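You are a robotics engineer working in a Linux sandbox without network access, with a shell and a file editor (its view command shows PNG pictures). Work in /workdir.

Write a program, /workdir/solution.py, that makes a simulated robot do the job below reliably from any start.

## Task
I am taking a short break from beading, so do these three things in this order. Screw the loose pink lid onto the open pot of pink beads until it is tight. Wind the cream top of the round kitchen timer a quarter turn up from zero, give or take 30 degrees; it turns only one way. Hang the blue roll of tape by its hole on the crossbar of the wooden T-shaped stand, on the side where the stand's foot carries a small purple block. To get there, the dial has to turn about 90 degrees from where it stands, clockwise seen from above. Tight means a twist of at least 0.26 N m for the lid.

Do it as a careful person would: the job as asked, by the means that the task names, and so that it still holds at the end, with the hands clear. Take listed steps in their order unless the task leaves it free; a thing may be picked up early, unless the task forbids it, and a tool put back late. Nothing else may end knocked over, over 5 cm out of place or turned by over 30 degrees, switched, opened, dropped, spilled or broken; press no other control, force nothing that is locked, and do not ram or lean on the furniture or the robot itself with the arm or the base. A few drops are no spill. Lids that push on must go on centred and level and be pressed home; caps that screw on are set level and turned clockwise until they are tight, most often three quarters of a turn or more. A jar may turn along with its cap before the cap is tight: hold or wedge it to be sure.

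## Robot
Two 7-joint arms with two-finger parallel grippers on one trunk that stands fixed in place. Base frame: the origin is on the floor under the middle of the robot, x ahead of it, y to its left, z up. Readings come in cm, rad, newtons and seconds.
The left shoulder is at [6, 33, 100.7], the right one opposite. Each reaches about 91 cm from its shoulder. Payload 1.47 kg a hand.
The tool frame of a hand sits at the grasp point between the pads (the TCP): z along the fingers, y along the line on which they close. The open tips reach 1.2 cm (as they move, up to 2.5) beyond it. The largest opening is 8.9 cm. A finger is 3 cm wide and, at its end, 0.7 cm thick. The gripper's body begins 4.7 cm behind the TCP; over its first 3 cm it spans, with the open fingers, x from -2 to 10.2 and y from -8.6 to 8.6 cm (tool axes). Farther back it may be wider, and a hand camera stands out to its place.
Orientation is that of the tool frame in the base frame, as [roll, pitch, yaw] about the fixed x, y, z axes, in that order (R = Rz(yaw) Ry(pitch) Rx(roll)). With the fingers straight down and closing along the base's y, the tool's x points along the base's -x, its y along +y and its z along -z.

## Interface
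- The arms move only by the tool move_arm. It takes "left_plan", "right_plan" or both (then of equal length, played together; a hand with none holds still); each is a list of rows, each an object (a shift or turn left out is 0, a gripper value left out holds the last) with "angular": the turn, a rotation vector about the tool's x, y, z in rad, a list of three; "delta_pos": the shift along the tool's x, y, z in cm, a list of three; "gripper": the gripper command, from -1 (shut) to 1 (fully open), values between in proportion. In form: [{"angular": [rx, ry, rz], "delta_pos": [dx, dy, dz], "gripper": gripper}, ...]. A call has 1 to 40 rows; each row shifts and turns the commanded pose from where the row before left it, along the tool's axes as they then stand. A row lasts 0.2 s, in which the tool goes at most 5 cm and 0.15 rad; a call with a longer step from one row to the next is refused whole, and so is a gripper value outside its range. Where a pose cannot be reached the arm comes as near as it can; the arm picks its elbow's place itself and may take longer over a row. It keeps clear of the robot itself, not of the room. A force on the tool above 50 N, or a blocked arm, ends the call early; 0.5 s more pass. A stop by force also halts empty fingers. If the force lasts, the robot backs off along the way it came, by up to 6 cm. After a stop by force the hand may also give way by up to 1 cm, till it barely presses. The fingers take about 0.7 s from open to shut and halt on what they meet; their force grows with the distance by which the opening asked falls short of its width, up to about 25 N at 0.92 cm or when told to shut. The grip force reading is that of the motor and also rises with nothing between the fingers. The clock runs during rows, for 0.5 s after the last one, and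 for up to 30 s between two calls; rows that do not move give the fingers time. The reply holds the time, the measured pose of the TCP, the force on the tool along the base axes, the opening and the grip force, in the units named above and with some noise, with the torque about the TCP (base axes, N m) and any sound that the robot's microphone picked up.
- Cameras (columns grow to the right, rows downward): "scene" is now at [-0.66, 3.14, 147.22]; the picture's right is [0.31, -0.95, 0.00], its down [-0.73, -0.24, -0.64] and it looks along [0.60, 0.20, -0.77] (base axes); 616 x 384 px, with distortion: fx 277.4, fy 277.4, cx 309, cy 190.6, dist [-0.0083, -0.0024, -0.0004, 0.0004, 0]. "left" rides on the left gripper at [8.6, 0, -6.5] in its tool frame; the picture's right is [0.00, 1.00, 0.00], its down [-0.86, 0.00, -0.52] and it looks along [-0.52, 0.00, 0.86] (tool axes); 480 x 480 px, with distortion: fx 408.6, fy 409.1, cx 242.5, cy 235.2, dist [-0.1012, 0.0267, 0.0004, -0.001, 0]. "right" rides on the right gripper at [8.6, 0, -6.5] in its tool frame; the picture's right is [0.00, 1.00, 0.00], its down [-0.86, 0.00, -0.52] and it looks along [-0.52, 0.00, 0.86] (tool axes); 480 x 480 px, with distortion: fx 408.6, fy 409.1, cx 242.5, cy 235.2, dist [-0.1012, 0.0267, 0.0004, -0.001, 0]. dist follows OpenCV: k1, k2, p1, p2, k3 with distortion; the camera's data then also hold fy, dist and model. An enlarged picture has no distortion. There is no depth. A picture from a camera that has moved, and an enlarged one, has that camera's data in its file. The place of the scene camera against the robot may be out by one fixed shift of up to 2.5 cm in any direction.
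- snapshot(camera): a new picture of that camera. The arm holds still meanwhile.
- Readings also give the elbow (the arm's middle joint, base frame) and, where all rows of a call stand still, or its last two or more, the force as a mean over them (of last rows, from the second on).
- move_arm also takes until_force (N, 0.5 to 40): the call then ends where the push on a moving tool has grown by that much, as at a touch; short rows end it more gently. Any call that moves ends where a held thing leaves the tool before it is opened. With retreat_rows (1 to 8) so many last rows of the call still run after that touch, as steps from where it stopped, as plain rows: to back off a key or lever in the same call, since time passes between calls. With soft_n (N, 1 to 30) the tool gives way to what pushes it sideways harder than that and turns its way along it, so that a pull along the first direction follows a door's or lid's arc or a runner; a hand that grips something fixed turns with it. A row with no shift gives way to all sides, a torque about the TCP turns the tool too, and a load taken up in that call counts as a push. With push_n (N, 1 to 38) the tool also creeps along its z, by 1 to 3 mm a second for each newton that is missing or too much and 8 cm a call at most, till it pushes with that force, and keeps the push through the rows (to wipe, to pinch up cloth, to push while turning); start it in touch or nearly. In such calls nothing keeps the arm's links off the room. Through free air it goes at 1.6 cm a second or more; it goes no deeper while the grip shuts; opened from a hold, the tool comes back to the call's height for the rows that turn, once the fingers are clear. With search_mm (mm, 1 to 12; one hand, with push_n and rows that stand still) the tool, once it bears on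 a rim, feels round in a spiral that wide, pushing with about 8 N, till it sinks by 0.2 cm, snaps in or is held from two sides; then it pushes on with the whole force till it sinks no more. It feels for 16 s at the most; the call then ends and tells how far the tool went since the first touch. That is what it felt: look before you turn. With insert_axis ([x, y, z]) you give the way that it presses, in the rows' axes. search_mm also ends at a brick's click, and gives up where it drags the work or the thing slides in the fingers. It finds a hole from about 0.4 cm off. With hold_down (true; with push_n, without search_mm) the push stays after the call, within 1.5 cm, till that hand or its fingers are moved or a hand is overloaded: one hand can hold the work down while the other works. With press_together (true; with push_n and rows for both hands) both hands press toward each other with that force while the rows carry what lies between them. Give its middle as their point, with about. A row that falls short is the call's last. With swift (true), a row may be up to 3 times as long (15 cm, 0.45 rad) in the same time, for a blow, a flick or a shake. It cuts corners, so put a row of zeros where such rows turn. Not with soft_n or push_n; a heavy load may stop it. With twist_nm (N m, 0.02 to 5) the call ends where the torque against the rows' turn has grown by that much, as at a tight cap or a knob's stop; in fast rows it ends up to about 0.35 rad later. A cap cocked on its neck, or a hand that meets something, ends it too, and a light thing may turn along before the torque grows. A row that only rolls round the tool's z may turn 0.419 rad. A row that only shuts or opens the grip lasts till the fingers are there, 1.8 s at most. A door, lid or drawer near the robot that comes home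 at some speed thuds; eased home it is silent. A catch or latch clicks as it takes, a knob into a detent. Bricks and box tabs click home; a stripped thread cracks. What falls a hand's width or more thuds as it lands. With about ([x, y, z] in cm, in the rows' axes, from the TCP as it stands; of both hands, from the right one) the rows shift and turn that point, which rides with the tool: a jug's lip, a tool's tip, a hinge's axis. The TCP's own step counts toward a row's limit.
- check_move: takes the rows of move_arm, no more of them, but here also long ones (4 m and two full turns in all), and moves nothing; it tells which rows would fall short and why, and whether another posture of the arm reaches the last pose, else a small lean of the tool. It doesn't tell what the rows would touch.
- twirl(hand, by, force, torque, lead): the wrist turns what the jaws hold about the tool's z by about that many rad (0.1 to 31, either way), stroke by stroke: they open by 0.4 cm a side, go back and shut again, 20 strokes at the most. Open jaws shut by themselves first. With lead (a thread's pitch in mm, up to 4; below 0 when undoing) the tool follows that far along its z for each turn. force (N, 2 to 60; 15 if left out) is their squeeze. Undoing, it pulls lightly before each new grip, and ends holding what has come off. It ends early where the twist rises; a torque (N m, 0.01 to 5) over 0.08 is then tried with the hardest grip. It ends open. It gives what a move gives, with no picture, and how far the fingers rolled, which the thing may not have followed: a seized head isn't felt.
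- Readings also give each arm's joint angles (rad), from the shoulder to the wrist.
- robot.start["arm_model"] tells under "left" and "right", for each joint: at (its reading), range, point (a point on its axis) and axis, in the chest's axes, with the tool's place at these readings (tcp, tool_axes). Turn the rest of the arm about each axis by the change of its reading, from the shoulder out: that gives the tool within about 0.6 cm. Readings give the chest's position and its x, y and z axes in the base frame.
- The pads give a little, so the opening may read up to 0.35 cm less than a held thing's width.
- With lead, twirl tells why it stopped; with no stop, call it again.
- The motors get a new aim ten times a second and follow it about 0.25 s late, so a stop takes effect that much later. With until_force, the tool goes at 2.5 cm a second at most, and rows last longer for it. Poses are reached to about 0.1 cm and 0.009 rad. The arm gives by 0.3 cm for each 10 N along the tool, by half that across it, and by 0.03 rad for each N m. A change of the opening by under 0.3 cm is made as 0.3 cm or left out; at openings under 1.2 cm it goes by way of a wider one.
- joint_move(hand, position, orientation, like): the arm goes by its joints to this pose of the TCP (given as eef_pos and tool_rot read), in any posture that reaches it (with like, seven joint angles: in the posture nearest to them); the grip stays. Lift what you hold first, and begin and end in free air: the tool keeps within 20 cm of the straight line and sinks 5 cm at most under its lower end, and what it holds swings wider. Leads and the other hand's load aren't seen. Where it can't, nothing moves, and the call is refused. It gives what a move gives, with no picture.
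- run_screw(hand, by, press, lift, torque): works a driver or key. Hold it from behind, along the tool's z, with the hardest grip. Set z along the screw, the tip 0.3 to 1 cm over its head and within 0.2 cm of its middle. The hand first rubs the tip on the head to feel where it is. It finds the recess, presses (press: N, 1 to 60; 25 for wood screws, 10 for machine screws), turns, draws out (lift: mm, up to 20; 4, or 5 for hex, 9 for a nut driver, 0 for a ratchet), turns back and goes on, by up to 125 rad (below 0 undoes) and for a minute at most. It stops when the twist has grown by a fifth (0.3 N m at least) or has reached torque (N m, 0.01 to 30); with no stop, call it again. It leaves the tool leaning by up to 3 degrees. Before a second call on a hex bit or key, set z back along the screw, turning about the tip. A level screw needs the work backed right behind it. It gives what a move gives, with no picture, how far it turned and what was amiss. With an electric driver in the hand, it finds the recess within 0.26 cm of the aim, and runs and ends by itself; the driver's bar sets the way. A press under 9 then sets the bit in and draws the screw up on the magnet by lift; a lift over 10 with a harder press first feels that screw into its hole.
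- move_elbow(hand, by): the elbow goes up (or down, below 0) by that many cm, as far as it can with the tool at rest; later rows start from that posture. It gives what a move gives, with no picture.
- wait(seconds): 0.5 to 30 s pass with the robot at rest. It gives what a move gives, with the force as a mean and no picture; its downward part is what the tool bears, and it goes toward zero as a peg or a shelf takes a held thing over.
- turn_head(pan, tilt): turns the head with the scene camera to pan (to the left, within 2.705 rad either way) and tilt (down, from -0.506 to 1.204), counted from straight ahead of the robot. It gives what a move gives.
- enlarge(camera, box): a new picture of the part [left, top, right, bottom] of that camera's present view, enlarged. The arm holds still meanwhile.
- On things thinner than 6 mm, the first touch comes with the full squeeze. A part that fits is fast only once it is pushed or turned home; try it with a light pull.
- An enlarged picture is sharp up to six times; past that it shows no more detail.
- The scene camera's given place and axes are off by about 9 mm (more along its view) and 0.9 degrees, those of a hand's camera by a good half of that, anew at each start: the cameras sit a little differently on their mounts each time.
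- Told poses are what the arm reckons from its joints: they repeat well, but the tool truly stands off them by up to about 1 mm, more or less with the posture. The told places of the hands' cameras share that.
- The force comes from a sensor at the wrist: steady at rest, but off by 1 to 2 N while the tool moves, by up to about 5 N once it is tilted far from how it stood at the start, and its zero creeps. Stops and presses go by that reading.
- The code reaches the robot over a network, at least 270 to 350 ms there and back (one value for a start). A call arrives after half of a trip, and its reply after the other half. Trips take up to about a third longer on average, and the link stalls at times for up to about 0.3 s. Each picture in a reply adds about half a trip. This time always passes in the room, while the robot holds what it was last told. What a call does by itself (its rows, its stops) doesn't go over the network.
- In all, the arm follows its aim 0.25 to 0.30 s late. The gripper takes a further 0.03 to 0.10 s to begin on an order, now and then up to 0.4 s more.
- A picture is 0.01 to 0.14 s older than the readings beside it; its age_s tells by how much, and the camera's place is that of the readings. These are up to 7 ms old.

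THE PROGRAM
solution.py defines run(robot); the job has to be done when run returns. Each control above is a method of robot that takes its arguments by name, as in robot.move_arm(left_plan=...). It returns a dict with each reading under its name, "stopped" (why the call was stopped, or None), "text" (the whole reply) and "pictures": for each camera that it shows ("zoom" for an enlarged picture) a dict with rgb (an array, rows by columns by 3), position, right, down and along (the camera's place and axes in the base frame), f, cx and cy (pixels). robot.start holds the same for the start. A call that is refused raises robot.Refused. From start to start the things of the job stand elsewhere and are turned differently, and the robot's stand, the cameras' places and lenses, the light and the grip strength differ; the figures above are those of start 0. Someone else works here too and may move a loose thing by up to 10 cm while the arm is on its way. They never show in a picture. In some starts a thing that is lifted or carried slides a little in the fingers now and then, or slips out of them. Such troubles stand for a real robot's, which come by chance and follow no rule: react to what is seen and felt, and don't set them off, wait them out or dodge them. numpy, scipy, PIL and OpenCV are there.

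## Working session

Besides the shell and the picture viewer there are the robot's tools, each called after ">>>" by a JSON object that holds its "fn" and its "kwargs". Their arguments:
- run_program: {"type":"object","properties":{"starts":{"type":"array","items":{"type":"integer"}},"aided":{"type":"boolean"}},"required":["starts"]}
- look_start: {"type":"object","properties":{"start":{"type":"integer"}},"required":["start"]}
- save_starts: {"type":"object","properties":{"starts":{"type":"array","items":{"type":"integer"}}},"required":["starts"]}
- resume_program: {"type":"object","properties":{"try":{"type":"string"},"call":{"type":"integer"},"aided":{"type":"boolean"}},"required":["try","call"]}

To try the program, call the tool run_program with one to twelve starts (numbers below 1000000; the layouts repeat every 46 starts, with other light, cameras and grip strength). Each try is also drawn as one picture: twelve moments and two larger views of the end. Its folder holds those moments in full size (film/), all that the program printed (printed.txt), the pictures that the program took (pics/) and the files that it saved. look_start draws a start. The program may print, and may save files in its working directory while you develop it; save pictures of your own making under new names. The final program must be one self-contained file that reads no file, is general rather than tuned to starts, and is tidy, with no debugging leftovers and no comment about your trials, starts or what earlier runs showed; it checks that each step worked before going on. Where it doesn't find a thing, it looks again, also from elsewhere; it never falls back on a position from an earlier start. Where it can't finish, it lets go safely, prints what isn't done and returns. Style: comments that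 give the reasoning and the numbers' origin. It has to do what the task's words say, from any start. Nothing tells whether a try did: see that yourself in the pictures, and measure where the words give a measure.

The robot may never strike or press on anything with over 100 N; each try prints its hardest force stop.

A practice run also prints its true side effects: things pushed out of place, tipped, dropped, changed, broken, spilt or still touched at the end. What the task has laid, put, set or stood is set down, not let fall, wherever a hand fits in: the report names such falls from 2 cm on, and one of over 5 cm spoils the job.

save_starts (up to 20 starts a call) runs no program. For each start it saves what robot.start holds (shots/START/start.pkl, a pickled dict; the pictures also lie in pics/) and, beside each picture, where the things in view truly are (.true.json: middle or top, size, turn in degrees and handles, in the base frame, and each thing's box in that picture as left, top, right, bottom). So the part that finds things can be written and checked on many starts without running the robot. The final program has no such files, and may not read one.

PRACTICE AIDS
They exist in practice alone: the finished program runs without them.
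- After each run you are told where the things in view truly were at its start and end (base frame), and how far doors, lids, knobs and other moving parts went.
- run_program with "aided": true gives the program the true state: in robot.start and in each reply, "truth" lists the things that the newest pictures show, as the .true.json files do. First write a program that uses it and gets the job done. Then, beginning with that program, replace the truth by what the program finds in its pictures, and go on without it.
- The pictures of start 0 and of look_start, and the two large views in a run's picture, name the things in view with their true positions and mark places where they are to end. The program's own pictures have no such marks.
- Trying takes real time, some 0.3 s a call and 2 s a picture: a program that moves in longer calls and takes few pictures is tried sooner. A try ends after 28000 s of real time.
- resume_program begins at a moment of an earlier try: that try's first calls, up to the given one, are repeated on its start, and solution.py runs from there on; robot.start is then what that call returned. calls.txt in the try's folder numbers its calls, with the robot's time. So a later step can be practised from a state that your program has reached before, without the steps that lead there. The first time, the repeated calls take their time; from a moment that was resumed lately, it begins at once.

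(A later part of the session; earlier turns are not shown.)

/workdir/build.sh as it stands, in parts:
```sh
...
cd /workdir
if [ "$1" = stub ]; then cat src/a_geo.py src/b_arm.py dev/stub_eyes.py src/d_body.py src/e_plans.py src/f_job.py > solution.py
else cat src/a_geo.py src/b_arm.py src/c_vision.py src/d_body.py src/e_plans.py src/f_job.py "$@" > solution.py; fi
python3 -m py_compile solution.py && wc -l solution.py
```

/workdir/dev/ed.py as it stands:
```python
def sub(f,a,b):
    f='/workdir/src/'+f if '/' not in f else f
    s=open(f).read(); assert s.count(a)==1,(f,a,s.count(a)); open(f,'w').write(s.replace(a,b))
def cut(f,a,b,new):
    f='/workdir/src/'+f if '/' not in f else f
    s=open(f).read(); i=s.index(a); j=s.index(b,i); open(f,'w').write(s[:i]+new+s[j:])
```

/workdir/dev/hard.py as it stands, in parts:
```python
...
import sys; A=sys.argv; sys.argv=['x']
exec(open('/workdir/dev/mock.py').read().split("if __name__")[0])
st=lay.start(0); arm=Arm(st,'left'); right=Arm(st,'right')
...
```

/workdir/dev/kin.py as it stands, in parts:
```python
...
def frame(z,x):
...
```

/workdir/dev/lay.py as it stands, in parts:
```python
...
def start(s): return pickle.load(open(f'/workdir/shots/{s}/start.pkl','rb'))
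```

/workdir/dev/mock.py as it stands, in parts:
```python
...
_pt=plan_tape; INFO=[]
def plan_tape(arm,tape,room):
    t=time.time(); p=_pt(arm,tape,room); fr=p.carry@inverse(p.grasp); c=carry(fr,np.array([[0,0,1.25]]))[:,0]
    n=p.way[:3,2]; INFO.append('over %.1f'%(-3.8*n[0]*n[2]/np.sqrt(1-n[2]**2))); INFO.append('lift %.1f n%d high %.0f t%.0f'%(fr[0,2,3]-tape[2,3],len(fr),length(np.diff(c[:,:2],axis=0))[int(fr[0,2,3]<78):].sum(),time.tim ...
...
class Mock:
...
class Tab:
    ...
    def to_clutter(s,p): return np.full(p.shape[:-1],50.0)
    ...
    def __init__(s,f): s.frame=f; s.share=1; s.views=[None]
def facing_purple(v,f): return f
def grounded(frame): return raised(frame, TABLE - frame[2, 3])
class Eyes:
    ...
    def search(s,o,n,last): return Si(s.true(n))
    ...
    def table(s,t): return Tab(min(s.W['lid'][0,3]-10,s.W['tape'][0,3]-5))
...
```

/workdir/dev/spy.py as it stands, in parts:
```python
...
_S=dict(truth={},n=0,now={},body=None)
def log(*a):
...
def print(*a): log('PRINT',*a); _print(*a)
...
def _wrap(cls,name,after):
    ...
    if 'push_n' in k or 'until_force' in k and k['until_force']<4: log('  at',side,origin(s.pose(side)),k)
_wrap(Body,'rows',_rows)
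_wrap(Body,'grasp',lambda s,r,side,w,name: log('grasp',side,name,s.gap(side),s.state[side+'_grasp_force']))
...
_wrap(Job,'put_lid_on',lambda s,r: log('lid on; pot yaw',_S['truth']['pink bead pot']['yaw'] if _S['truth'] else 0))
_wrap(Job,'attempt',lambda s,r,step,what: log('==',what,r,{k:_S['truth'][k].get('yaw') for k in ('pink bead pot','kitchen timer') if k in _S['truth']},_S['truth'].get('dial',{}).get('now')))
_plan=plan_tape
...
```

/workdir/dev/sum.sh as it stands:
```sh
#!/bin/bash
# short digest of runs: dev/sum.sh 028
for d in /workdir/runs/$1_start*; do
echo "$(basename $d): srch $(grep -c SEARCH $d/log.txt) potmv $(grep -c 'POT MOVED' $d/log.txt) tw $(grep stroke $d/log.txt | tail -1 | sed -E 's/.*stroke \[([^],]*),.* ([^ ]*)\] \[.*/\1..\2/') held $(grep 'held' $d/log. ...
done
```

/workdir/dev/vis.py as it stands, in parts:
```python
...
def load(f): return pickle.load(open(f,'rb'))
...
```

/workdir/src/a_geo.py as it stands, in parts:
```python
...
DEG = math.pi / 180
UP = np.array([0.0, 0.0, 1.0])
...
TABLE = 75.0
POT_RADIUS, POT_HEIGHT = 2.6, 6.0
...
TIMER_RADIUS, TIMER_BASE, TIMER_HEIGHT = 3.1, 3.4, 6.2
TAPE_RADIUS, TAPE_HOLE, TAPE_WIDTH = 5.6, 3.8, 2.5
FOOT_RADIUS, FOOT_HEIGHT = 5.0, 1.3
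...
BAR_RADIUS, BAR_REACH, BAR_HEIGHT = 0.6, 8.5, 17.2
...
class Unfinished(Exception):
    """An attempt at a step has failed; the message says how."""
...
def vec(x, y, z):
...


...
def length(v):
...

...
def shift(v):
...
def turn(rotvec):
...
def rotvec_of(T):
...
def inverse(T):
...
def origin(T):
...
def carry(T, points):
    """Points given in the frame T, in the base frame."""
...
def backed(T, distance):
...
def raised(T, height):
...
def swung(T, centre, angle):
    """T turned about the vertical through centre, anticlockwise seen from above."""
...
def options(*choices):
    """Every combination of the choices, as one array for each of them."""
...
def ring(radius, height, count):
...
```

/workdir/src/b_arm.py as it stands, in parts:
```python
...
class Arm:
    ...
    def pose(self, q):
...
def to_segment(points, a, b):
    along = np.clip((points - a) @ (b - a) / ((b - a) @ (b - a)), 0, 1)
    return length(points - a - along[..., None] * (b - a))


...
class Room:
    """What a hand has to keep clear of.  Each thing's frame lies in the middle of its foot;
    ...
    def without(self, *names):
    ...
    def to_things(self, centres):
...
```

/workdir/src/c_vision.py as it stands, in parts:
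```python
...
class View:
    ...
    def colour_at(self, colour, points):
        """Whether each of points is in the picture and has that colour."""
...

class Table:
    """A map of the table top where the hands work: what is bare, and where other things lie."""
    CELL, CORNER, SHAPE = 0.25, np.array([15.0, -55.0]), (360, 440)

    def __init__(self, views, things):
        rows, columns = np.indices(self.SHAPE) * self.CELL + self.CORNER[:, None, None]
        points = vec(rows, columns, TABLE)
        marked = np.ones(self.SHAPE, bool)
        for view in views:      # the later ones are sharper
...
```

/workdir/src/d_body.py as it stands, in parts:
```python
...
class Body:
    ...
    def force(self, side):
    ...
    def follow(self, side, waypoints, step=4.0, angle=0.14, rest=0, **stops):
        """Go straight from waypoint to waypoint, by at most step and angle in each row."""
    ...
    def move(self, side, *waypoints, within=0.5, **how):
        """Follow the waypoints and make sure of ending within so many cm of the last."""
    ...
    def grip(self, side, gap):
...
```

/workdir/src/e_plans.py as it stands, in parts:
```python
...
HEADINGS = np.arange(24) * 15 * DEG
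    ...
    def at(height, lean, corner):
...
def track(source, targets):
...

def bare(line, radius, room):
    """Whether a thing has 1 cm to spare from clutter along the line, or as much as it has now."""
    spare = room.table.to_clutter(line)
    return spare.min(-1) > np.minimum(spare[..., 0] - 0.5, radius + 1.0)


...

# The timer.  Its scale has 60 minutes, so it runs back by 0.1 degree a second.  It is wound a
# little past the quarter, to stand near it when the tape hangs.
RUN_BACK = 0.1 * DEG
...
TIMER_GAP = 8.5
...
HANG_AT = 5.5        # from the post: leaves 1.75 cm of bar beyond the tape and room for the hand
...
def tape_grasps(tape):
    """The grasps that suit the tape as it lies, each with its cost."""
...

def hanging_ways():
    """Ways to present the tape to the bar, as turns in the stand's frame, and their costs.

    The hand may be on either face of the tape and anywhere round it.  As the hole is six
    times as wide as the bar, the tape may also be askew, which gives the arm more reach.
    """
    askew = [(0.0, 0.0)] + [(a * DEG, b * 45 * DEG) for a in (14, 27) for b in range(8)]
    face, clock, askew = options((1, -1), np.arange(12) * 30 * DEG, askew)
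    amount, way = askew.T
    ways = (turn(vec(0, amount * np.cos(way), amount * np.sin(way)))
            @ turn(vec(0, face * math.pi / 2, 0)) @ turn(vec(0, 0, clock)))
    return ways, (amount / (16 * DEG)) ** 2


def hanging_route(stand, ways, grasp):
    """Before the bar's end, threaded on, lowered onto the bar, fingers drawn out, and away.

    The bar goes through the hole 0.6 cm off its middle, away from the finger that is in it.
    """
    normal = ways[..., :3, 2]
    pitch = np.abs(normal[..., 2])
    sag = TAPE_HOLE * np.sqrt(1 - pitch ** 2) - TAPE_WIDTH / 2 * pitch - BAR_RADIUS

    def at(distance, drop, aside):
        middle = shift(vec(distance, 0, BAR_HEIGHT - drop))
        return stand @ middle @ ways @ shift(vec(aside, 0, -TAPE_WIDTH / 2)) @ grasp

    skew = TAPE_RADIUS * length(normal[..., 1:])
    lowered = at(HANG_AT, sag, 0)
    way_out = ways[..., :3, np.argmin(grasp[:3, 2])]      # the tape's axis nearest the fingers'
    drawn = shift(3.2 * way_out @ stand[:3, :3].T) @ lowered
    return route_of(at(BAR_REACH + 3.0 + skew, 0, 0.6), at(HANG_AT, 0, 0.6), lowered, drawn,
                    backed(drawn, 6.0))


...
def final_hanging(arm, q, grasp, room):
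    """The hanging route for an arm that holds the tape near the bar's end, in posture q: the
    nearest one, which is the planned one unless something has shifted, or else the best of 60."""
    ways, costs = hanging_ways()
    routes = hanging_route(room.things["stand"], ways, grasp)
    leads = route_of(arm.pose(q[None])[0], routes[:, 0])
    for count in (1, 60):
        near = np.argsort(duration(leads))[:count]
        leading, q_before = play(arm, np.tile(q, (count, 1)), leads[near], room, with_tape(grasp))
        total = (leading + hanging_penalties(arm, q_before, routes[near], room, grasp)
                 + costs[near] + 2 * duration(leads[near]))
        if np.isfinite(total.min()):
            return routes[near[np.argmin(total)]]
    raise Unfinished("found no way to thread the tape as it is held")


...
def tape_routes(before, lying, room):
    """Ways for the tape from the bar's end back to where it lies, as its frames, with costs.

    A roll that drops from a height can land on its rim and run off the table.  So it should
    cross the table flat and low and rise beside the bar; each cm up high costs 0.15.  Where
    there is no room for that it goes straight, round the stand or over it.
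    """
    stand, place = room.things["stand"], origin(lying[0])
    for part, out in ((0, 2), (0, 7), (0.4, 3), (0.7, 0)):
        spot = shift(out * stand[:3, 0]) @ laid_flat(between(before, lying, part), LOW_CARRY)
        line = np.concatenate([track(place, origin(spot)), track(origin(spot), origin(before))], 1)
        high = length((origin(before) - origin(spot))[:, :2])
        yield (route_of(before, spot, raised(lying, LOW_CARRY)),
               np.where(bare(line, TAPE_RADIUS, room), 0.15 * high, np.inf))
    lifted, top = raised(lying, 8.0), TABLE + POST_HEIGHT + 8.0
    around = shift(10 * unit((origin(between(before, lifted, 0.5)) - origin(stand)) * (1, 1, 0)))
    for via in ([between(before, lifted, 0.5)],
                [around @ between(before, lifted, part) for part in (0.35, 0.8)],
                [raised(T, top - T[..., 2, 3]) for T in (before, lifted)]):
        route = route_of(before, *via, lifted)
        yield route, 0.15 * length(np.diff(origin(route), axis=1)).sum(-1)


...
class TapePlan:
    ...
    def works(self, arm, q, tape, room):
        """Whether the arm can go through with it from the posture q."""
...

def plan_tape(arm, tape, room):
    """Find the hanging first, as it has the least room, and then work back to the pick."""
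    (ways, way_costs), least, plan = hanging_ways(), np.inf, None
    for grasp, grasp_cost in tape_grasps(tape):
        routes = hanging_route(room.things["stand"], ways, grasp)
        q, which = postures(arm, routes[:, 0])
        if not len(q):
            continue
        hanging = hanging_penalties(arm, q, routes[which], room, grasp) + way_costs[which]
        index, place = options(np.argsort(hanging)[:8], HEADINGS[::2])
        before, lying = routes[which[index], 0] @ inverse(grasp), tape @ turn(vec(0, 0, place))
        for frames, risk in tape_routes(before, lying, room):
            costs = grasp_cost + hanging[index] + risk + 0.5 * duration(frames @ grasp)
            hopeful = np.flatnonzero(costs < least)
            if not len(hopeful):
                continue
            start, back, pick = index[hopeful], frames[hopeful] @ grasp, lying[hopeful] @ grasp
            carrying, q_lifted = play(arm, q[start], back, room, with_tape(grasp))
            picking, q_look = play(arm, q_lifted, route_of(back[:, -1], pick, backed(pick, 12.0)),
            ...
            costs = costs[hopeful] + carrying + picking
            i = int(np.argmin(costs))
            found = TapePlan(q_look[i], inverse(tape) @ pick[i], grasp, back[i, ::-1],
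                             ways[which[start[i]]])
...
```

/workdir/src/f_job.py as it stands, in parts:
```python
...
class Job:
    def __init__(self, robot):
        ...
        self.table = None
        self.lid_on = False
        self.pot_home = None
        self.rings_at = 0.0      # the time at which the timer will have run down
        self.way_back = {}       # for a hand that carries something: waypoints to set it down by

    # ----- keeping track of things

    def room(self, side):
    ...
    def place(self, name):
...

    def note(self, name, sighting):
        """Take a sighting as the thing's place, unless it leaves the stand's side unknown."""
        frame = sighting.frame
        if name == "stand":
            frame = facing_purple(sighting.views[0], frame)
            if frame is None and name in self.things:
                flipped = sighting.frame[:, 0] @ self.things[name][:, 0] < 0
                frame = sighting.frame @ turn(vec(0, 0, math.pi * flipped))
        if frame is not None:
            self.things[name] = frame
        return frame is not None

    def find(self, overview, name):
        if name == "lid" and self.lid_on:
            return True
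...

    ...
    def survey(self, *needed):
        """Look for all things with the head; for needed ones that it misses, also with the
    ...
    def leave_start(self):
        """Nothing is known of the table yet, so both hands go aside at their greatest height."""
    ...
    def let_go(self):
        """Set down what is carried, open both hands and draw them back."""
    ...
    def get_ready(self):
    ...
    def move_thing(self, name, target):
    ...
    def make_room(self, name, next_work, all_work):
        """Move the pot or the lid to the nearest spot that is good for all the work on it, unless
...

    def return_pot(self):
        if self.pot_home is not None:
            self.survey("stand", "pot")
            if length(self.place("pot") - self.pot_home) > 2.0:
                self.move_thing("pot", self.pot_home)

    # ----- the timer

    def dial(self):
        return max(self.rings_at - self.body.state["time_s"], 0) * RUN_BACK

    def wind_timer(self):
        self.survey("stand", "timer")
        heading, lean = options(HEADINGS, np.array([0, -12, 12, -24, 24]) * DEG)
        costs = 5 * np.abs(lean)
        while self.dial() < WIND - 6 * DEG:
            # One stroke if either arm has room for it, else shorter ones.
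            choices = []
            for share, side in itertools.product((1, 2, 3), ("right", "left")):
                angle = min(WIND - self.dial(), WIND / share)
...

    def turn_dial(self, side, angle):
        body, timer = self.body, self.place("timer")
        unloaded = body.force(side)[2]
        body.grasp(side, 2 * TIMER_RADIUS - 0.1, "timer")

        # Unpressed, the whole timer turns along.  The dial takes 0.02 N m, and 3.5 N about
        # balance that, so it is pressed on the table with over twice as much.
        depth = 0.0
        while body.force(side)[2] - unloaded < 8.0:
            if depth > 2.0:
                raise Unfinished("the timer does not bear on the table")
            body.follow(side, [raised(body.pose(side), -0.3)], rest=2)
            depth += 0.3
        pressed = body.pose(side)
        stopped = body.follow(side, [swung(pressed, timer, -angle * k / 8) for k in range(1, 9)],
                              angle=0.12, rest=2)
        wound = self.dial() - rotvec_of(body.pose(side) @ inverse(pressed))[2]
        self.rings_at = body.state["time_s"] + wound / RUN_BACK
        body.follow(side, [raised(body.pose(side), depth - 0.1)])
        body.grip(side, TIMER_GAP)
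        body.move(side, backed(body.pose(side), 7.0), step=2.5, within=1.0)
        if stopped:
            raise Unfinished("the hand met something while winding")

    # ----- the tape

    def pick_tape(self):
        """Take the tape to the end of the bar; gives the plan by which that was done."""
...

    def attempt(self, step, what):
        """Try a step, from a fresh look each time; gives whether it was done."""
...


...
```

```bash
cd /workdir; cp -r src /tmp/src_before; python3 - <<'E'
import sys; sys.path.insert(0,'dev')
from ed import *
# hang position
sub('e_plans.py','''def hanging_ways():
''','''def hanging_ways(clocks):
''')
sub('e_plans.py','''options((1, -1), np.arange(12) * 30 * DEG, askew)''','''options((1, -1), clocks, askew)''')
sub('e_plans.py','''    The bar goes through the hole 0.6 cm off its middle, away from the finger that is in it.
    """
    normal = ways[..., :3, 2]
    pitch = np.abs(normal[..., 2])
    sag = TAPE_HOLE * np.sqrt(1 - pitch ** 2) - TAPE_WIDTH / 2 * pitch - BAR_RADIUS
''','''    The bar goes through the hole 0.6 cm off its middle, away from the finger that is in it.
    The tape will swing to under the top of its hole, so one that leans outward goes farther in.
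    """
    normal = ways[..., :3, 2]
    pitch = np.abs(normal[..., 2])
    sag = TAPE_HOLE * np.sqrt(1 - pitch ** 2) - TAPE_WIDTH / 2 * pitch - BAR_RADIUS
    depth = HANG_AT + 0.8 * np.minimum(TAPE_HOLE * normal[..., 0] * normal[..., 2], 0)
''')
sub('e_plans.py','lowered = at(HANG_AT, sag, 0)','lowered = at(depth, sag, 0)')
sub('e_plans.py','at(HANG_AT, 0, 0.6), lowered, drawn,','at(depth, 0, 0.6), lowered, drawn,')
sub('e_plans.py','''or else the best of 60."""
    ways, costs = hanging_ways()''','''or else the best of many."""
    ways, costs = hanging_ways(HEADINGS)''')
sub('e_plans.py','for count in (1, 60):','for count in (1, 100):')
cut('e_plans.py','def plan_tape(','        routes = hanging_route(room.things["stand"], ways, grasp)\n        q, which','''def plan_tape(arm, tape, room):
    """Search in steps of 30 degrees round the tape, and if need be between them."""
    plan = (best_tape_plan(arm, tape, room, HEADINGS[::2])
            or best_tape_plan(arm, tape, room, HEADINGS[1::2]))
    if plan is None:
        raise Unfinished("found no way to bring the tape to the bar")
    return plan


def best_tape_plan(arm, tape, room, angles):
    """Find the hanging first, as it has the least room, and then work back to the pick."""
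    (ways, way_costs), least, plan = hanging_ways(angles), np.inf, None
    for grasp, grasp_cost in tape_grasps(tape):
''')
sub('e_plans.py','options(np.argsort(hanging)[:8], HEADINGS[::2])','options(np.argsort(hanging)[:8], angles)')
s=open('src/e_plans.py').read(); i=s.index('            i = int(np.argmin(costs))\n            found')
open('src/e_plans.py','w').write(s[:i]+'''            for i in np.argsort(costs)[:3]:
                found = TapePlan(q_look[i], inverse(tape) @ pick[i], grasp, back[i, ::-1],
                                 ways[which[start[i]]])
                if costs[i] < least and found.works(arm, found.posture, tape, room):
                    least, plan = costs[i], found
    return plan
''')
# the stand's side
cut('c_vision.py','def facing_purple(','class Table:','''def toward_purple(view, stand):
    """The way from the stand's post to the purple block on its foot; None if that is hidden."""
    spots = np.concatenate([ring(r, FOOT_HEIGHT + 0.5, 60) for r in np.arange(1.5, 4.8, 0.4)])
    purple = spots[view.colour_at("purple", carry(stand, spots)), :2]
    if len(purple) < 6 or length(purple.mean(0)) < 1.5:
        return None
    return stand[:3, :2] @ purple.mean(0)


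''')
cut('f_job.py','    def note(self','    def find(self','''    def note(self, name, sighting):
        """Take a sighting as the thing's place; gives whether all about the thing is known now.
        The stand looks the same from both ends, but for the block, which is often hidden."""
        self.things[name] = frame = sighting.frame
        if name != "stand":
            return True
        purple = toward_purple(sighting.views[0], frame)
        if purple is not None:
            self.purple = purple
        if self.purple is not None and frame[:3, 0] @ self.purple < 0:
            self.things[name] = frame @ turn(vec(0, 0, math.pi))
        return self.purple is not None

''')
sub('f_job.py','''        self.lid_on = False
        self.pot_home''','''        self.purple = None       # the way from the stand's post to its purple block
        self.lid_on = False
        self.pot_home''')
sub('dev/mock.py','def facing_purple(v,f): return f','def toward_purple(v,f): return f[:3,0]')
E
(timeout 570 python3 dev/hard.py "range(200,270)" -180 180 > /tmp/h_a.txt &  (TAPE=flat python3 dev/mock.py "[28,8]"; timeout 520 python3 dev/hard.py "range(270,340)" 100 260) > /tmp/h_b.txt; wait); cat /tmp/h_?.txt | wc -l; head -2 /tmp/h_b.txt | cut -c1-200; grep -h FAIL /tmp/h_?.txt;  cat /tmp/h_?.txt | grep -o "over [-0-9.]*" | sort | uniq -c
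```

```text
136
28 78s jm16 cpu13 [] All is done. ['over 0.0', 'lift 8.0 n4 high 40 t8'] 
8 77s jm16 cpu21 [] All is done. ['over -0.6', 'lift 2.5 n3 high 6 t12'] 
    102 over -0.0
     10 over -0.6
     24 over 0.0
```

```bash
cd /workdir; cat /tmp/h_?.txt | grep -o "lift [0-9.]*" | sort | uniq -c; grep -h SOUND runs/03*/log.txt | cut -c6-110 | sort | uniq -c | sort -rn | head; for s in 66 75 146 153; do grep -E "timer|wound" runs/034_start$s/log.txt | grep -v scene | tail -5| cut -c1-150; done; python3 - <<'E'
import pickle,glob,re,numpy as np
from PIL import Image
o=Image.new('RGB',(1440,960))
for k,s in enumerate((66,75,146,153,157,164)):
    l=[x for x in open(f'/workdir/runs/034_start{s}/log.txt') if re.search(r'see \d+ (right|left) timer',x)][-1].split()
    d=pickle.load(open(f'/workdir/runs/034_start{s}/p{int(l[2]):03d}_{l[3]}.pkl','rb'))
    o.paste(Image.fromarray(d['pic']['rgb']),((k%3)*480,(k//3)*480))
o.save('/tmp/a.png')
E
```

```text
     82 lift 2.5
     54 lift 8.0
      1   SOUND heard: thud, thud, thud
      1   SOUND heard: thud
 281 grasp left timer 6.16 27.8
 292 wound left 101
 292 == wind the timer True {'pink bead pot': 14.0, 'kitchen timer': -87.0} 0.0
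 348 == hang up the tape True {'pink bead pot': 14.0, 'kitchen timer': -101.0} 83.9
 348 == clear the hands True {'pink bead pot': 14.0, 'kitchen timer': -101.0} 83.9
 311 grasp left timer 6.16 27.3
 321 wound left 100
 321 == wind the timer True {'pink bead pot': 79.0, 'kitchen timer': 108.0} 45.4
 384 == hang up the tape True {'pink bead pot': 79.0, 'kitchen timer': 107.0} 89.6
 384 == clear the hands True {'pink bead pot': 79.0, 'kitchen timer': 107.0} 89.6
 258 grasp right timer 6.13 24.7
 271 wound right 101
 271 == wind the timer True {'pink bead pot': 166.0, 'kitchen timer': 112.0} 0.0
 336 == hang up the tape True {'pink bead pot': 166.0, 'kitchen timer': 107.0} 90.6
 336 == clear the hands True {'pink bead pot': 166.0, 'kitchen timer': 107.0} 90.6
 234 grasp left timer 6.2 27.8
 247 wound left 102
 247 == wind the timer True {'pink bead pot': 136.0, 'kitchen timer': -72.0} 0.0
 310 == hang up the tape True {'pink bead pot': 136.0, 'kitchen timer': -77.0} 91.5
 310 == clear the hands True {'pink bead pot': 136.0, 'kitchen timer': -77.0} 91.5
```

View /tmp/a.png

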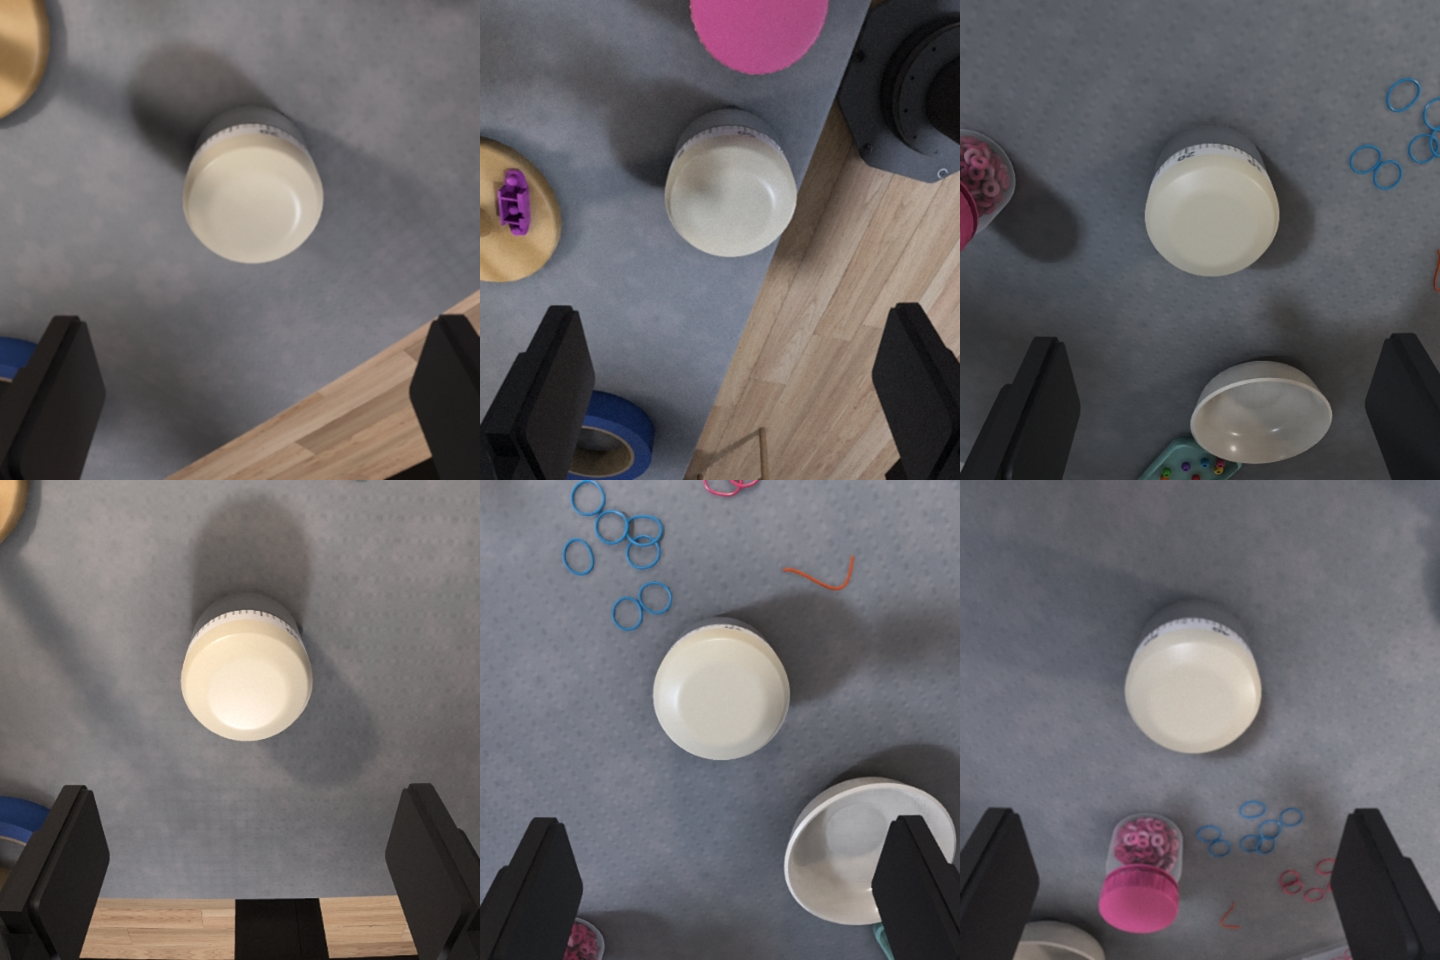

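```bash
cd /workdir; python3 - <<'E'
import sys; sys.path.insert(0,'dev')
from ed import *
sub('b_arm.py','along = np.clip((points - a) @ (b - a) / ((b - a) @ (b - a)), 0, 1)','along = np.clip((points - a) @ (b - a) / max((b - a) @ (b - a), 1e-9), 0, 1)')
cut('e_plans.py','def bare(','# The timer.','''def clear(distances, radius, ends):
    """Whether a thing has 1 cm to spare all along a track, or as much as at those of its ends."""
    return distances.min(-1) > np.minimum(distances[..., ends].min(-1) - 0.5, radius + 1.0)


def free_way(source, targets, room):
    line = track(source, targets)
    return (clear(room.table.to_clutter(line), POT_RADIUS, [0, -1])
            & clear(room.to_things(line + 1.5 * UP), POT_RADIUS, [0, -1]))


''')
sub('e_plans.py','np.where(bare(line, TAPE_RADIUS, room), 0.15 * high, np.inf))','np.where(clear(room.table.to_clutter(line), TAPE_RADIUS, [0]), 0.15 * high, np.inf))')
cut('f_job.py','    def return_pot(self):','    # ----- the timer','''    def return_pot(self):
        """Put the pot back if it had to be moved.  Something else may have been moved meanwhile:
        then it goes up to 3.5 cm beside its place, or there by way of another spot."""
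        if self.pot_home is None:
            return
        self.survey("stand", "pot")
        if length(self.place("pot") - self.pot_home) < 2.0:
            return
        beside = np.concatenate([ring(radius, 0, 12) for radius in (0, 2.0, 3.5)])
        spare = Room(self.things).without("pot").to_things(self.pot_home + beside) - POT_RADIUS
        target = self.pot_home + beside[np.argmax(np.minimum(spare, 2.0) - 0.1 * length(beside))]

        def blocked(_, spots, room):
            return np.where(free_way(target, spots, room), 0.0, np.inf)

        self.make_room("pot", blocked, blocked)
        self.move_thing("pot", target)

''')
cut('f_job.py','    def turn_dial(self','    # ----- the tape','''    def turn_dial(self, side, angle):
        """The top has no mark to see, so the turn is checked by feel: the fingers hold its width,
        the base is pressed on the table before each 25 degrees, and the hand's turn is read."""
        body, timer = self.body, self.place("timer")
        unloaded = body.force(side)[2]
        body.grasp(side, 2 * TIMER_RADIUS - 0.1, "timer")
        depth, pieces = 0.0, math.ceil(angle / (26 * DEG))
        for _ in range(pieces):
            # Unpressed, the whole timer turns along.  The dial takes 0.02 N m, and 3.5 N about
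            # balance that, so it is pressed with over twice as much.
            while body.force(side)[2] - unloaded < 8.0:
                if depth > 2.5:
                    raise Unfinished("the timer does not bear on the table")
                body.follow(side, [raised(body.pose(side), -0.3)], rest=2)
                depth += 0.3
            pressed = body.pose(side)
            arc = [swung(pressed, timer, -angle / pieces * k / 4) for k in range(1, 5)]
            stopped = body.follow(side, arc, rest=2)
            wound = self.dial() - rotvec_of(body.pose(side) @ inverse(pressed))[2]
            self.rings_at = body.state["time_s"] + wound / RUN_BACK
            if stopped:
                raise Unfinished("the hand met something while winding")
        body.follow(side, [raised(body.pose(side), depth - 0.1)])
        body.grip(side, TIMER_GAP)
        body.move(side, backed(body.pose(side), 7.0), step=2.5, within=1.0)

''')
s=open('src/f_job.py').read(); i=s.index('    def attempt(self')
open('src/f_job.py','w').write(s[:i]+'''    # ----- all of it

    def attempt(self, step, what, may_begin=True):
        """Try a step, from a fresh look each time; gives whether it was done."""
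        for _ in range(8 if may_begin else 0):
            try:
                step()
                return True
            except (Unfinished, ValueError) as trouble:    # or a fit had nothing to work on
                print(f"While trying to {what}: {trouble}.")
            try:
                self.let_go()
            except Unfinished as trouble:
                print(f"While letting go: {trouble}.")
        self.undone.append(what)
        return False


def run(robot):
    job = Job(robot)
    job.attempt(job.leave_start, "clear the view")
    ready = job.attempt(job.get_ready, "find the things")
    # The order is part of the job, so each of its three steps waits for the one before.
    closed = job.attempt(job.close_pot, "screw the lid tight", ready)
    job.attempt(job.return_pot, "put the pot back")
    wound = job.attempt(job.wind_timer, "wind the timer", closed)
    job.attempt(job.hang_tape, "hang up the tape", wound)
    job.attempt(partial(job.park, "right", "left"), "clear the hands")
    print("Not done: " + ", ".join(job.undone) + "." if job.undone else "All is done.")
''')
sub('f_job.py','''waypoints to set it down by
''','''waypoints to set it down by
        self.undone = []
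''')
sub('dev/spy.py',"lambda s,r,step,what: log('=='","lambda s,r,step,what,*a: log('=='")
sub('dev/spy.py',"_wrap(Body,'rows',_rows)","""    if _S.get('dial'): _S['dial'].append(round(float(s.force(side)[2]),1))
_wrap(Body,'rows',_rows)
_td=Job.turn_dial
def _td2(s,side,a):
    _S['dial']=[round(float(s.body.force(side)[2]),1)]; _td(s,side,a); log('dial forces',_S.pop('dial'))
Job.turn_dial=_td2""")
E
grep -n "bare(" src/*.py; ./build.sh dev/spy.py; (timeout 500 python3 dev/mock.py "range(20,34)" q > /tmp/m_a.txt &  timeout 500 python3 dev/mock.py "range(34,48)" q > /tmp/m_b.txt; wait); cut -c1-400 /tmp/m_?.txt
```

```text
2063 solution.py
```

```bash
cd /workdir; cat > /tmp/tret.py <<'E'
import sys; A=sys.argv; sys.argv=['x']
exec(open('/workdir/dev/mock.py').read().split("if __name__")[0])
for s,home,work,timer in ((1,(70,-30),(55,-22),(62.5,-26)),(2,(70,-12),(55,-20),(67,-13)),(3,(66,2),(55,-15),(66,2)),(4,(72,-25),(60,-25),(70,-20))):
    L={'pot':work,'lid':(45,-35),'timer':timer,'tape':(55,35),'stand':(74,22,1.0)}
    W={k:shift([*v[:2],TABLE]) for k,v in L.items()}; W['stand']=W['stand']@turn([0,0,L['stand'][2]])
    m=Mock(lay.start(s),W); j=Job(m); j.leave_start(); j.get_ready(); j.things.pop('lid'); j.lid_on=True; W['lid']=shift([0,0,0.]); j.pot_home=vec(*home,TABLE)
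    r=j.attempt(j.return_pot,'return'); print(r,[x.tolist() for x in m.moves],origin(W['pot']).round(1),'home',home,flush=True)
E
python3 /tmp/tret.py
```

```text
True [[55.0, -22.0], [67.0, -14.0]] [ 70.  -30.   75.1] home (70, -30)
True [[55.0, -20.0], [65.0, -1.0]] [ 73.  -10.3  75.1] home (70, -12)
While trying to return: found no way to work on the pot.
While trying to return: found no way to work on the pot.
While trying to return: found no way to work on the pot.
While trying to return: found no way to work on the pot.
While trying to return: found no way to work on the pot.
While trying to return: found no way to work on the pot.
While trying to return: found no way to work on the pot.
While trying to return: found no way to work on the pot.
False [] [ 55. -15.  75.] home (66, 2)
True [[60.0, -25.0]] [ 70.2 -28.   75.1] home (72, -25)
```

>>> {"fn": "run_program", "kwargs": {"starts": [66,146,100,105,120,122], "aided": true}}

```text
start 66: the program ran to its end; ended at 400 s after 231 calls; force stops 0; side effects: none; picture: runs/035_start66/film.png
truly, at the start (base frame, cm): pink bead pot middle [66.1, 2.4, 78.0], turned 22.0 degrees; dial middle [64.1, 15.5, 79.8], turned to 0.0 degrees (shut 0.0, open 355.0); masking tape middle [63.7, 42.2, 76.2], turned -143.0 degrees; stand's bar top [81.8, 25.2, 92.8], turned 66.0 degrees; lid middle [58.0, -25.0, 75.6], turned -90.0 degrees; kitchen timer middle [64.1, 15.5, 76.7], turned -87.0 degrees; loose blue loom band middle [74.4, -17.1, 75.1]; loose blue loom band middle [76.5, -15.0, 75.1]; loose blue loom band middle [76.8, -16.9, 75.2]; loose blue loom band middle [74.9, -21.0, 75.1]; loose blue loom band middle [77.5, -18.8, 75.1]; loose blue loom band middle [78.1, -17.9, 75.1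]; loose blue loom band middle [76.7, -21.1, 75.1]; loom hook middle [83.8, 0.8, 75.3], turned 48.0 degrees; loose pink loom band middle [83.1, -14.7, 75.1]; loose pink loom band middle [82.9, -17.9, 75.1]
truly, at the end (base frame, cm): pink bead pot middle [67.7, 2.8, 78.0], turned 12.0 degrees; dial middle [64.0, 15.3, 79.8], turned to 87.0 degrees (shut 0.0, open 355.0); masking tape middle [82.0, 25.7, 89.0], turned 173.0 degrees; stand's bar top [81.9, 25.2, 92.8], turned 66.0 degrees
truly, parts that move: dial turns from 0 (shut) to 355 (open) degrees: 0 at the start, 0 to 94.3 on the way, 87 at the end; tool drawer slides from 0 (shut) to 280 (open) mm: 0 at the start, 0 to 0 on the way, 0 at the end; kitchen scale tare button slides from 0 (shut) to 2 (open) mm: -0 at the start, -0 to -0 on the way, -0 at the end; band drawer slides from 0 (shut) to 280 (open) mm: 0 at the start, 0 to 0 on the way, 0 at the end
All is done.

start 146: the program ran to its end; ended at 342 s after 196 calls; force stops 0; side effects: none; picture: runs/035_start146/film.png
truly, at the start (base frame, cm): pink bead pot middle [54.7, -32.9, 78.0], turned -160.0 degrees; dial middle [67.8, -26.3, 79.8], turned to 0.0 degrees (shut 0.0, open 355.0); masking tape middle [59.6, 44.5, 76.2], turned -146.0 degrees; stand's bar top [58.6, 11.5, 92.8], turned -168.0 degrees; lid middle [58.0, -25.0, 75.6], turned -90.0 degrees; kitchen timer middle [67.8, -26.3, 76.7], turned 112.0 degrees; bracelet stand middle [63.5, 12.5, 85.1], turned -168.0 degrees; loom base middle [61.1, 10.3, 76.8], turned -168.0 degrees; loose blue loom band middle [74.9, -21.0, 75.1]; loose blue loom band middle [74.4, -17.2, 75.1]; loose blue loom band middle [76.7, -21.1, 75.1]; tool drawer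 middle [64.2, -23.0, 65.1], slid to 0.0 (shut 0.0, open 28.0); loose blue loom band middle [76.8, -16.9, 75.2]; loose blue loom band middle [77.5, -18.8, 75.1]; loose blue loom band middle [76.5, -15.0, 75.1]; loose blue loom band middle [78.1, -17.9, 75.1]
truly, at the end (base frame, cm): pink bead pot middle [55.7, -33.4, 78.0], turned -178.0 degrees; dial middle [68.0, -26.4, 79.8], turned to 91.7 degrees (shut 0.0, open 355.0); masking tape middle [57.8, 11.5, 89.0], turned -105.0 degrees; stand's bar top [58.5, 11.5, 92.8], turned -170.0 degrees
truly, parts that move: dial turns from 0 (shut) to 355 (open) degrees: 0 at the start, 0 to 100.5 on the way, 91.7 at the end; tool drawer slides from 0 (shut) to 280 (open) mm: 0 at the start, 0 to 0 on the way, 0 at the end; kitchen scale tare button slides from 0 (shut) to 2 (open) mm: -0 at the start, -0 to -0 on the way, -0 at the end; band drawer slides from 0 (shut) to 280 (open) mm: 0 at the start, 0 to 0 on the way, 0 at the end
All is done.

start 100: the program ran to its end; ended at 339 s after 206 calls; force stops 0; side effects: none; picture: runs/035_start100/film.png
truly, at the start (base frame, cm): pink bead pot middle [54.7, -32.9, 78.0], turned -160.0 degrees; dial middle [67.8, -26.3, 79.8], turned to 0.0 degrees (shut 0.0, open 355.0); masking tape middle [59.6, 44.5, 76.2], turned -146.0 degrees; stand's bar top [58.6, 11.5, 92.8], turned -168.0 degrees; bracelet stand middle [63.5, 12.5, 85.1], turned -168.0 degrees; loom base middle [61.1, 10.3, 76.8], turned -168.0 degrees; lid middle [58.0, -25.0, 75.6], turned -90.0 degrees
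truly, at the end (base frame, cm): pink bead pot middle [54.9, -33.0, 78.0], turned -165.0 degrees; dial middle [67.7, -26.5, 79.8], turned to 86.2 degrees (shut 0.0, open 355.0); masking tape middle [58.8, 11.5, 88.9], turned 102.0 degrees; stand's bar top [58.6, 11.5, 92.8], turned -168.0 degrees
truly, parts that move: dial turns from 0 (shut) to 355 (open) degrees: 0 at the start, 0 to 95 on the way, 86.2 at the end; tool drawer slides from 0 (shut) to 280 (open) mm: 0 at the start, 0 to 0 on the way, 0 at the end; kitchen scale tare button slides from 0 (shut) to 2 (open) mm: -0 at the start, -0 to -0 on the way, -0 at the end; band drawer slides from 0 (shut) to 280 (open) mm: 0 at the start, 0 to 0 on the way, 0 at the end
All is done.

start 105: the program ran to its end; ended at 393 s after 241 calls; force stops 0; side effects: none; picture: runs/035_start105/film.png
truly, at the start (base frame, cm): pink bead pot middle [66.0, -11.5, 78.0], turned -101.0 degrees; dial middle [81.9, -33.8, 79.8], turned to 0.0 degrees (shut 0.0, open 355.0); masking tape middle [56.8, 23.4, 76.2], turned 65.0 degrees; stand's bar top [79.5, 8.8, 92.8], turned 4.0 degrees; lid middle [63.0, -30.0, 75.6], turned -90.0 degrees; bracelet stand middle [74.5, 8.5, 85.1], turned 4.0 degrees; loom base middle [77.2, 10.3, 76.8], turned 4.0 degrees
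truly, at the end (base frame, cm): pink bead pot middle [66.5, -11.3, 78.0], turned -107.0 degrees; dial middle [81.9, -34.1, 79.8], turned to 95.4 degrees (shut 0.0, open 355.0); masking tape middle [79.7, 8.8, 89.0], turned 69.0 degrees; stand's bar top [79.5, 8.8, 92.8], turned 4.0 degrees
truly, parts that move: dial turns from 0 (shut) to 355 (open) degrees: 0 at the start, 0 to 102.4 on the way, 95.4 at the end; tool drawer slides from 0 (shut) to 280 (open) mm: 0 at the start, 0 to 0 on the way, 0 at the end; band drawer slides from 0 (shut) to 280 (open) mm: 0 at the start, 0 to 0 on the way, 0 at the end
All is done.

start 120: the program ran to its end; ended at 314 s after 188 calls; force stops 0; side effects: none; picture: runs/035_start120/film.png
truly, at the start (base frame, cm): pink bead pot middle [50.6, -33.7, 78.0], turned 58.0 degrees; dial middle [75.9, -28.7, 79.8], turned to 0.0 degrees (shut 0.0, open 355.0); masking tape middle [62.2, 27.2, 76.2], turned -31.0 degrees; stand's bar top [67.7, 3.6, 92.8], turned -100.0 degrees; lid middle [58.0, -25.0, 75.6], turned -90.0 degrees; bracelet stand middle [68.6, 8.5, 85.1], turned -100.0 degrees; loom base middle [69.7, 5.4, 76.8], turned -100.0 degrees
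truly, at the end (base frame, cm): pink bead pot middle [51.1, -34.0, 78.0], turned 51.0 degrees; dial middle [75.6, -29.0, 79.8], turned to 90.3 degrees (shut 0.0, open 355.0); masking tape middle [67.6, 2.9, 89.0], turned -23.0 degrees; stand's bar top [67.7, 3.6, 92.8], turned -100.0 degrees
truly, parts that move: dial turns from 0 (shut) to 355 (open) degrees: 0 at the start, 0 to 100.6 on the way, 90.3 at the end; tool drawer slides from 0 (shut) to 280 (open) mm: 0 at the start, 0 to 0 on the way, 0 at the end; band drawer slides from 0 (shut) to 280 (open) mm: 0 at the start, 0 to 0 on the way, 0 at the end; band box lid turns from 0 (shut) to 115 (open) degrees: 115 at the start, 115 to 115 on the way, 115 at the end; kitchen scale tare button slides from 0 (shut) to 2 (open) mm: -0 at the start, -0 to -0 on the way, -0 at the end
All is done.

start 122: the program ran to its end; ended at 510 s after 307 calls; force stops 0; side effects: none; picture: runs/035_start122/film.png
truly, at the start (base frame, cm): pink bead pot middle [69.8, -28.2, 78.0], turned -71.0 degrees; dial middle [73.1, 5.7, 79.8], turned to 0.0 degrees (shut 0.0, open 355.0); masking tape middle [59.6, 22.7, 76.2], turned 122.0 degrees; stand's bar top [83.9, 20.2, 92.8], turned 13.0 degrees
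truly, at the end (base frame, cm): pink bead pot middle [70.5, -28.7, 78.0], turned -91.0 degrees; dial middle [73.0, 5.7, 79.8], turned to 77.1 degrees (shut 0.0, open 355.0); masking tape middle [84.2, 20.3, 89.0], turned -120.0 degrees; stand's bar top [83.9, 20.3, 92.8], turned 14.0 degrees
truly, parts that move: dial turns from 0 (shut) to 355 (open) degrees: 0 at the start, 0 to 100 on the way, 77.1 at the end; tool drawer slides from 0 (shut) to 280 (open) mm: 0 at the start, 0 to 0 on the way, 0 at the end; band drawer slides from 0 (shut) to 280 (open) mm: 0 at the start, 0 to 0 on the way, 0 at the end; band box lid turns from 0 (shut) to 115 (open) degrees: 115 at the start, 115 to 115 on the way, 115 at the end
While trying to hang up the tape: the fingers shut at 0.0 cm, not on the tape.
While trying to hang up the tape: found no way to bring the tape to the bar.
While trying to hang up the tape: found no way to bring the tape to the bar.
All is done.
```

```bash
cd /workdir; dev/sum.sh 035; for s in 66 146 100 105 120 122; do grep -E "dial forces|wound|== (put|hang)" runs/035_start$s/log.txt | cut -c1-150; done; sed -n '/== wind/,$p' runs/035_start122/log.txt | grep -v "scene \(closed\|timer\|stand\)" | cut -c1-150
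```

```text
035_start100: srch 0 potmv 0 tw -0.01..0.41 held lid:0.97 tape:0.80  hang True 0.72 [ 4.77 -0.04 13.9 ] low stand:0.59 stand:0.59 stand:0.59 stand:0.60 stand:0.25 pot:0.27 stand:0.64  
035_start105: srch 0 potmv 2 tw -0.02..0.38 held lid:1.00 tape:0.76  hang True 0.70 [ 5.2  -0.02 14.  ] low pot:0.26 stand:0.66  
035_start120: srch 0 potmv 0 tw -0.0..0.46 held lid:0.95 tape:0.63  hang True 0.62 [ 5.66 -0.02 14.  ] low pot:0.26  
035_start122: srch 0 potmv 2 tw -0.0..0.47 held lid:0.95 tape:0.81  hang True 0.87 [ 5.35 -0.03 14.  ] low pot:0.25  
035_start146: srch 1 potmv 0 tw -0.04..0.39 held lid:0.97 tape:0.62  hang True 0.88 [ 5.87 -0.03 14.  ] low stand:0.29 stand:0.61 stand:0.41 stand:0.57 pot:0.27 stand:0.66  
035_start66: srch 2 potmv 2 tw -0.0..0.4 held lid:0.97 lid:0.95 tape:0.55  hang True 0.61 [ 5.38  0.04 14.  ] low pot:0.27  
 303 == put the pot back True {'pink bead pot': 12.0, 'kitchen timer': -87.0} 0.0
 343 dial forces [0.0, 1.8, 5.6, 10.1, 8.8, 9.9, 10.1, 9.8, 2.5, 0.2, 0.2]
 343 wound left 101
 398 == hang up the tape True {'pink bead pot': 12.0, 'kitchen timer': -98.0} 87.0
 236 == put the pot back True {'pink bead pot': -178.0, 'kitchen timer': 112.0} 0.0
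 278 dial forces [0.3, 0.1, 4.7, 8.9, 8.4, 7.4, 12.0, 11.5, 11.8, 1.4, 0.3, 0.6]
 278 wound right 101
 341 == hang up the tape True {'pink bead pot': -178.0, 'kitchen timer': 112.0} 91.8
 233 == put the pot back True {'pink bead pot': -165.0, 'kitchen timer': 112.0} 0.0
 274 dial forces [0.4, 0.6, 5.3, 9.2, 7.7, 12.9, 11.6, 11.0, 11.2, 2.5, 0.5, 0.5]
 274 wound right 101
 338 == hang up the tape True {'pink bead pot': -165.0, 'kitchen timer': 103.0} 86.2
 281 == put the pot back True {'pink bead pot': -107.0, 'kitchen timer': -48.0} 0.0
 325 dial forces [-0.1, 2.2, 4.8, 8.2, 7.6, 10.7, 9.7, 9.8, 9.9, 2.5, -0.2, -0.1]
 325 wound right 101
 392 == hang up the tape True {'pink bead pot': -107.0, 'kitchen timer': -48.0} 95.4
 202 == put the pot back True {'pink bead pot': 51.0, 'kitchen timer': 61.0} 0.0
 247 dial forces [0.3, 0.0, 3.5, 7.0, 11.1, 10.1, 9.7, 9.0, 10.0, 2.0, 0.1, -0.5]
 247 wound right 101
 313 == hang up the tape True {'pink bead pot': 51.0, 'kitchen timer': 61.0} 90.4
 266 == put the pot back True {'pink bead pot': -91.0, 'kitchen timer': 168.0} 0.0
 311 dial forces [0.3, 0.3, 4.1, 7.5, 11.0, 9.4, 9.4, 8.6, 8.8, 3.1, 0.2, 0.0]
 311 wound left 101
 509 == hang up the tape True {'pink bead pot': -91.0, 'kitchen timer': 163.0} 77.2
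 311 == wind the timer True {'pink bead pot': -91.0, 'kitchen timer': 168.0} 0.0
 318 hangs 203 False 0.00 [-17.97   8.16   1.2 ]
 318   see 212 scene tape 0.86 [ 0.04 -0.11] moved 0.0 
 333   see 216 left stand 0.76 [-0.03 -0.01] moved 0.1 yaw 1
 336 tape plan [[60.0, 23.0, 83.0], [60.0, 23.0, 103.0], [94.0, 22.0, 103.0], [94.0, 22.0, 92.0]]
 348   see 221 left tape 0.99 [ 0.11 -0.01] moved 0.1 
 350   see 223 left tape 0.97 [ 0.09 -0.02] moved 0.0 
 355 PRINT While trying to hang up the tape: the fingers shut at 0.0 cm, not on the tape.
 361 hangs 230 False 0.00 [-14.03   0.23   1.2 ]
 361 FALLEN 0.86 [ 0.   -0.13  0.2 ] tilt 2 0
 361   see 239 scene tape 0.86 [ 0.03 -0.13] moved 8.8 
 376   see 243 left stand 0.75 [-0.02 -0.  ] moved 0.1 yaw 1
 378 tape plan [[65.0, 16.0, 83.0], [74.0, 27.0, 85.0], [86.0, 30.0, 89.0], [93.0, 23.0, 92.0]]
 395   see 248 left tape 0.99 [ 0.18 -0.01] moved 0.2 
 395 PRINT While trying to hang up the tape: found no way to bring the tape to the bar.
 412 hangs 253 False 0.00 [-14.05   0.24   1.2 ]
 412   see 262 scene tape 0.72 [ 0.02 -0.13] moved 0.2 
 426   see 266 left stand 0.75 [ 0.01 -0.01] moved 0.1 yaw 1
 429 PRINT While trying to hang up the tape: found no way to bring the tape to the bar.
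 444 hangs 271 False 0.00 [-14.08   0.25   1.2 ]
 444   see 280 scene tape 0.75 [ 0.02 -0.13] moved 0.0 
 457   see 284 left stand 0.75 [-0.03 -0.01] moved 0.1 yaw 1
 459 tape plan [[65.0, 16.0, 83.0], [73.0, 27.0, 85.0], [86.0, 30.0, 89.0], [93.0, 23.0, 92.0]]
 477   see 289 left tape 0.93 [0.17 0.02] moved 0.2 
 479   see 291 left tape 0.93 [0.21 0.04] moved 0.0 
 484 grasp left tape 2.08 27.7
 490 held 295 tape 0.81 slid [ 0.22 -0.2  -0.13] tipped 3.1 err [ 0.11 -0.12 -0.15] tilt 87.9 true 88
 499   stop move_arm stopped in row 7 (left hand): the force on the tool changed by as much {'until_force': 2.5}
 499   at left [82.04 24.   86.12] {'until_force': 2.5}
 509 hangs 307 True 0.87 [ 5.35 -0.03 14.  ]
 509 == hang up the tape True {'pink bead pot': -91.0, 'kitchen timer': 163.0} 77.2
 509 == clear the hands True {'pink bead pot': -91.0, 'kitchen timer': 163.0} 77.2
 509 PRINT All is done.
```

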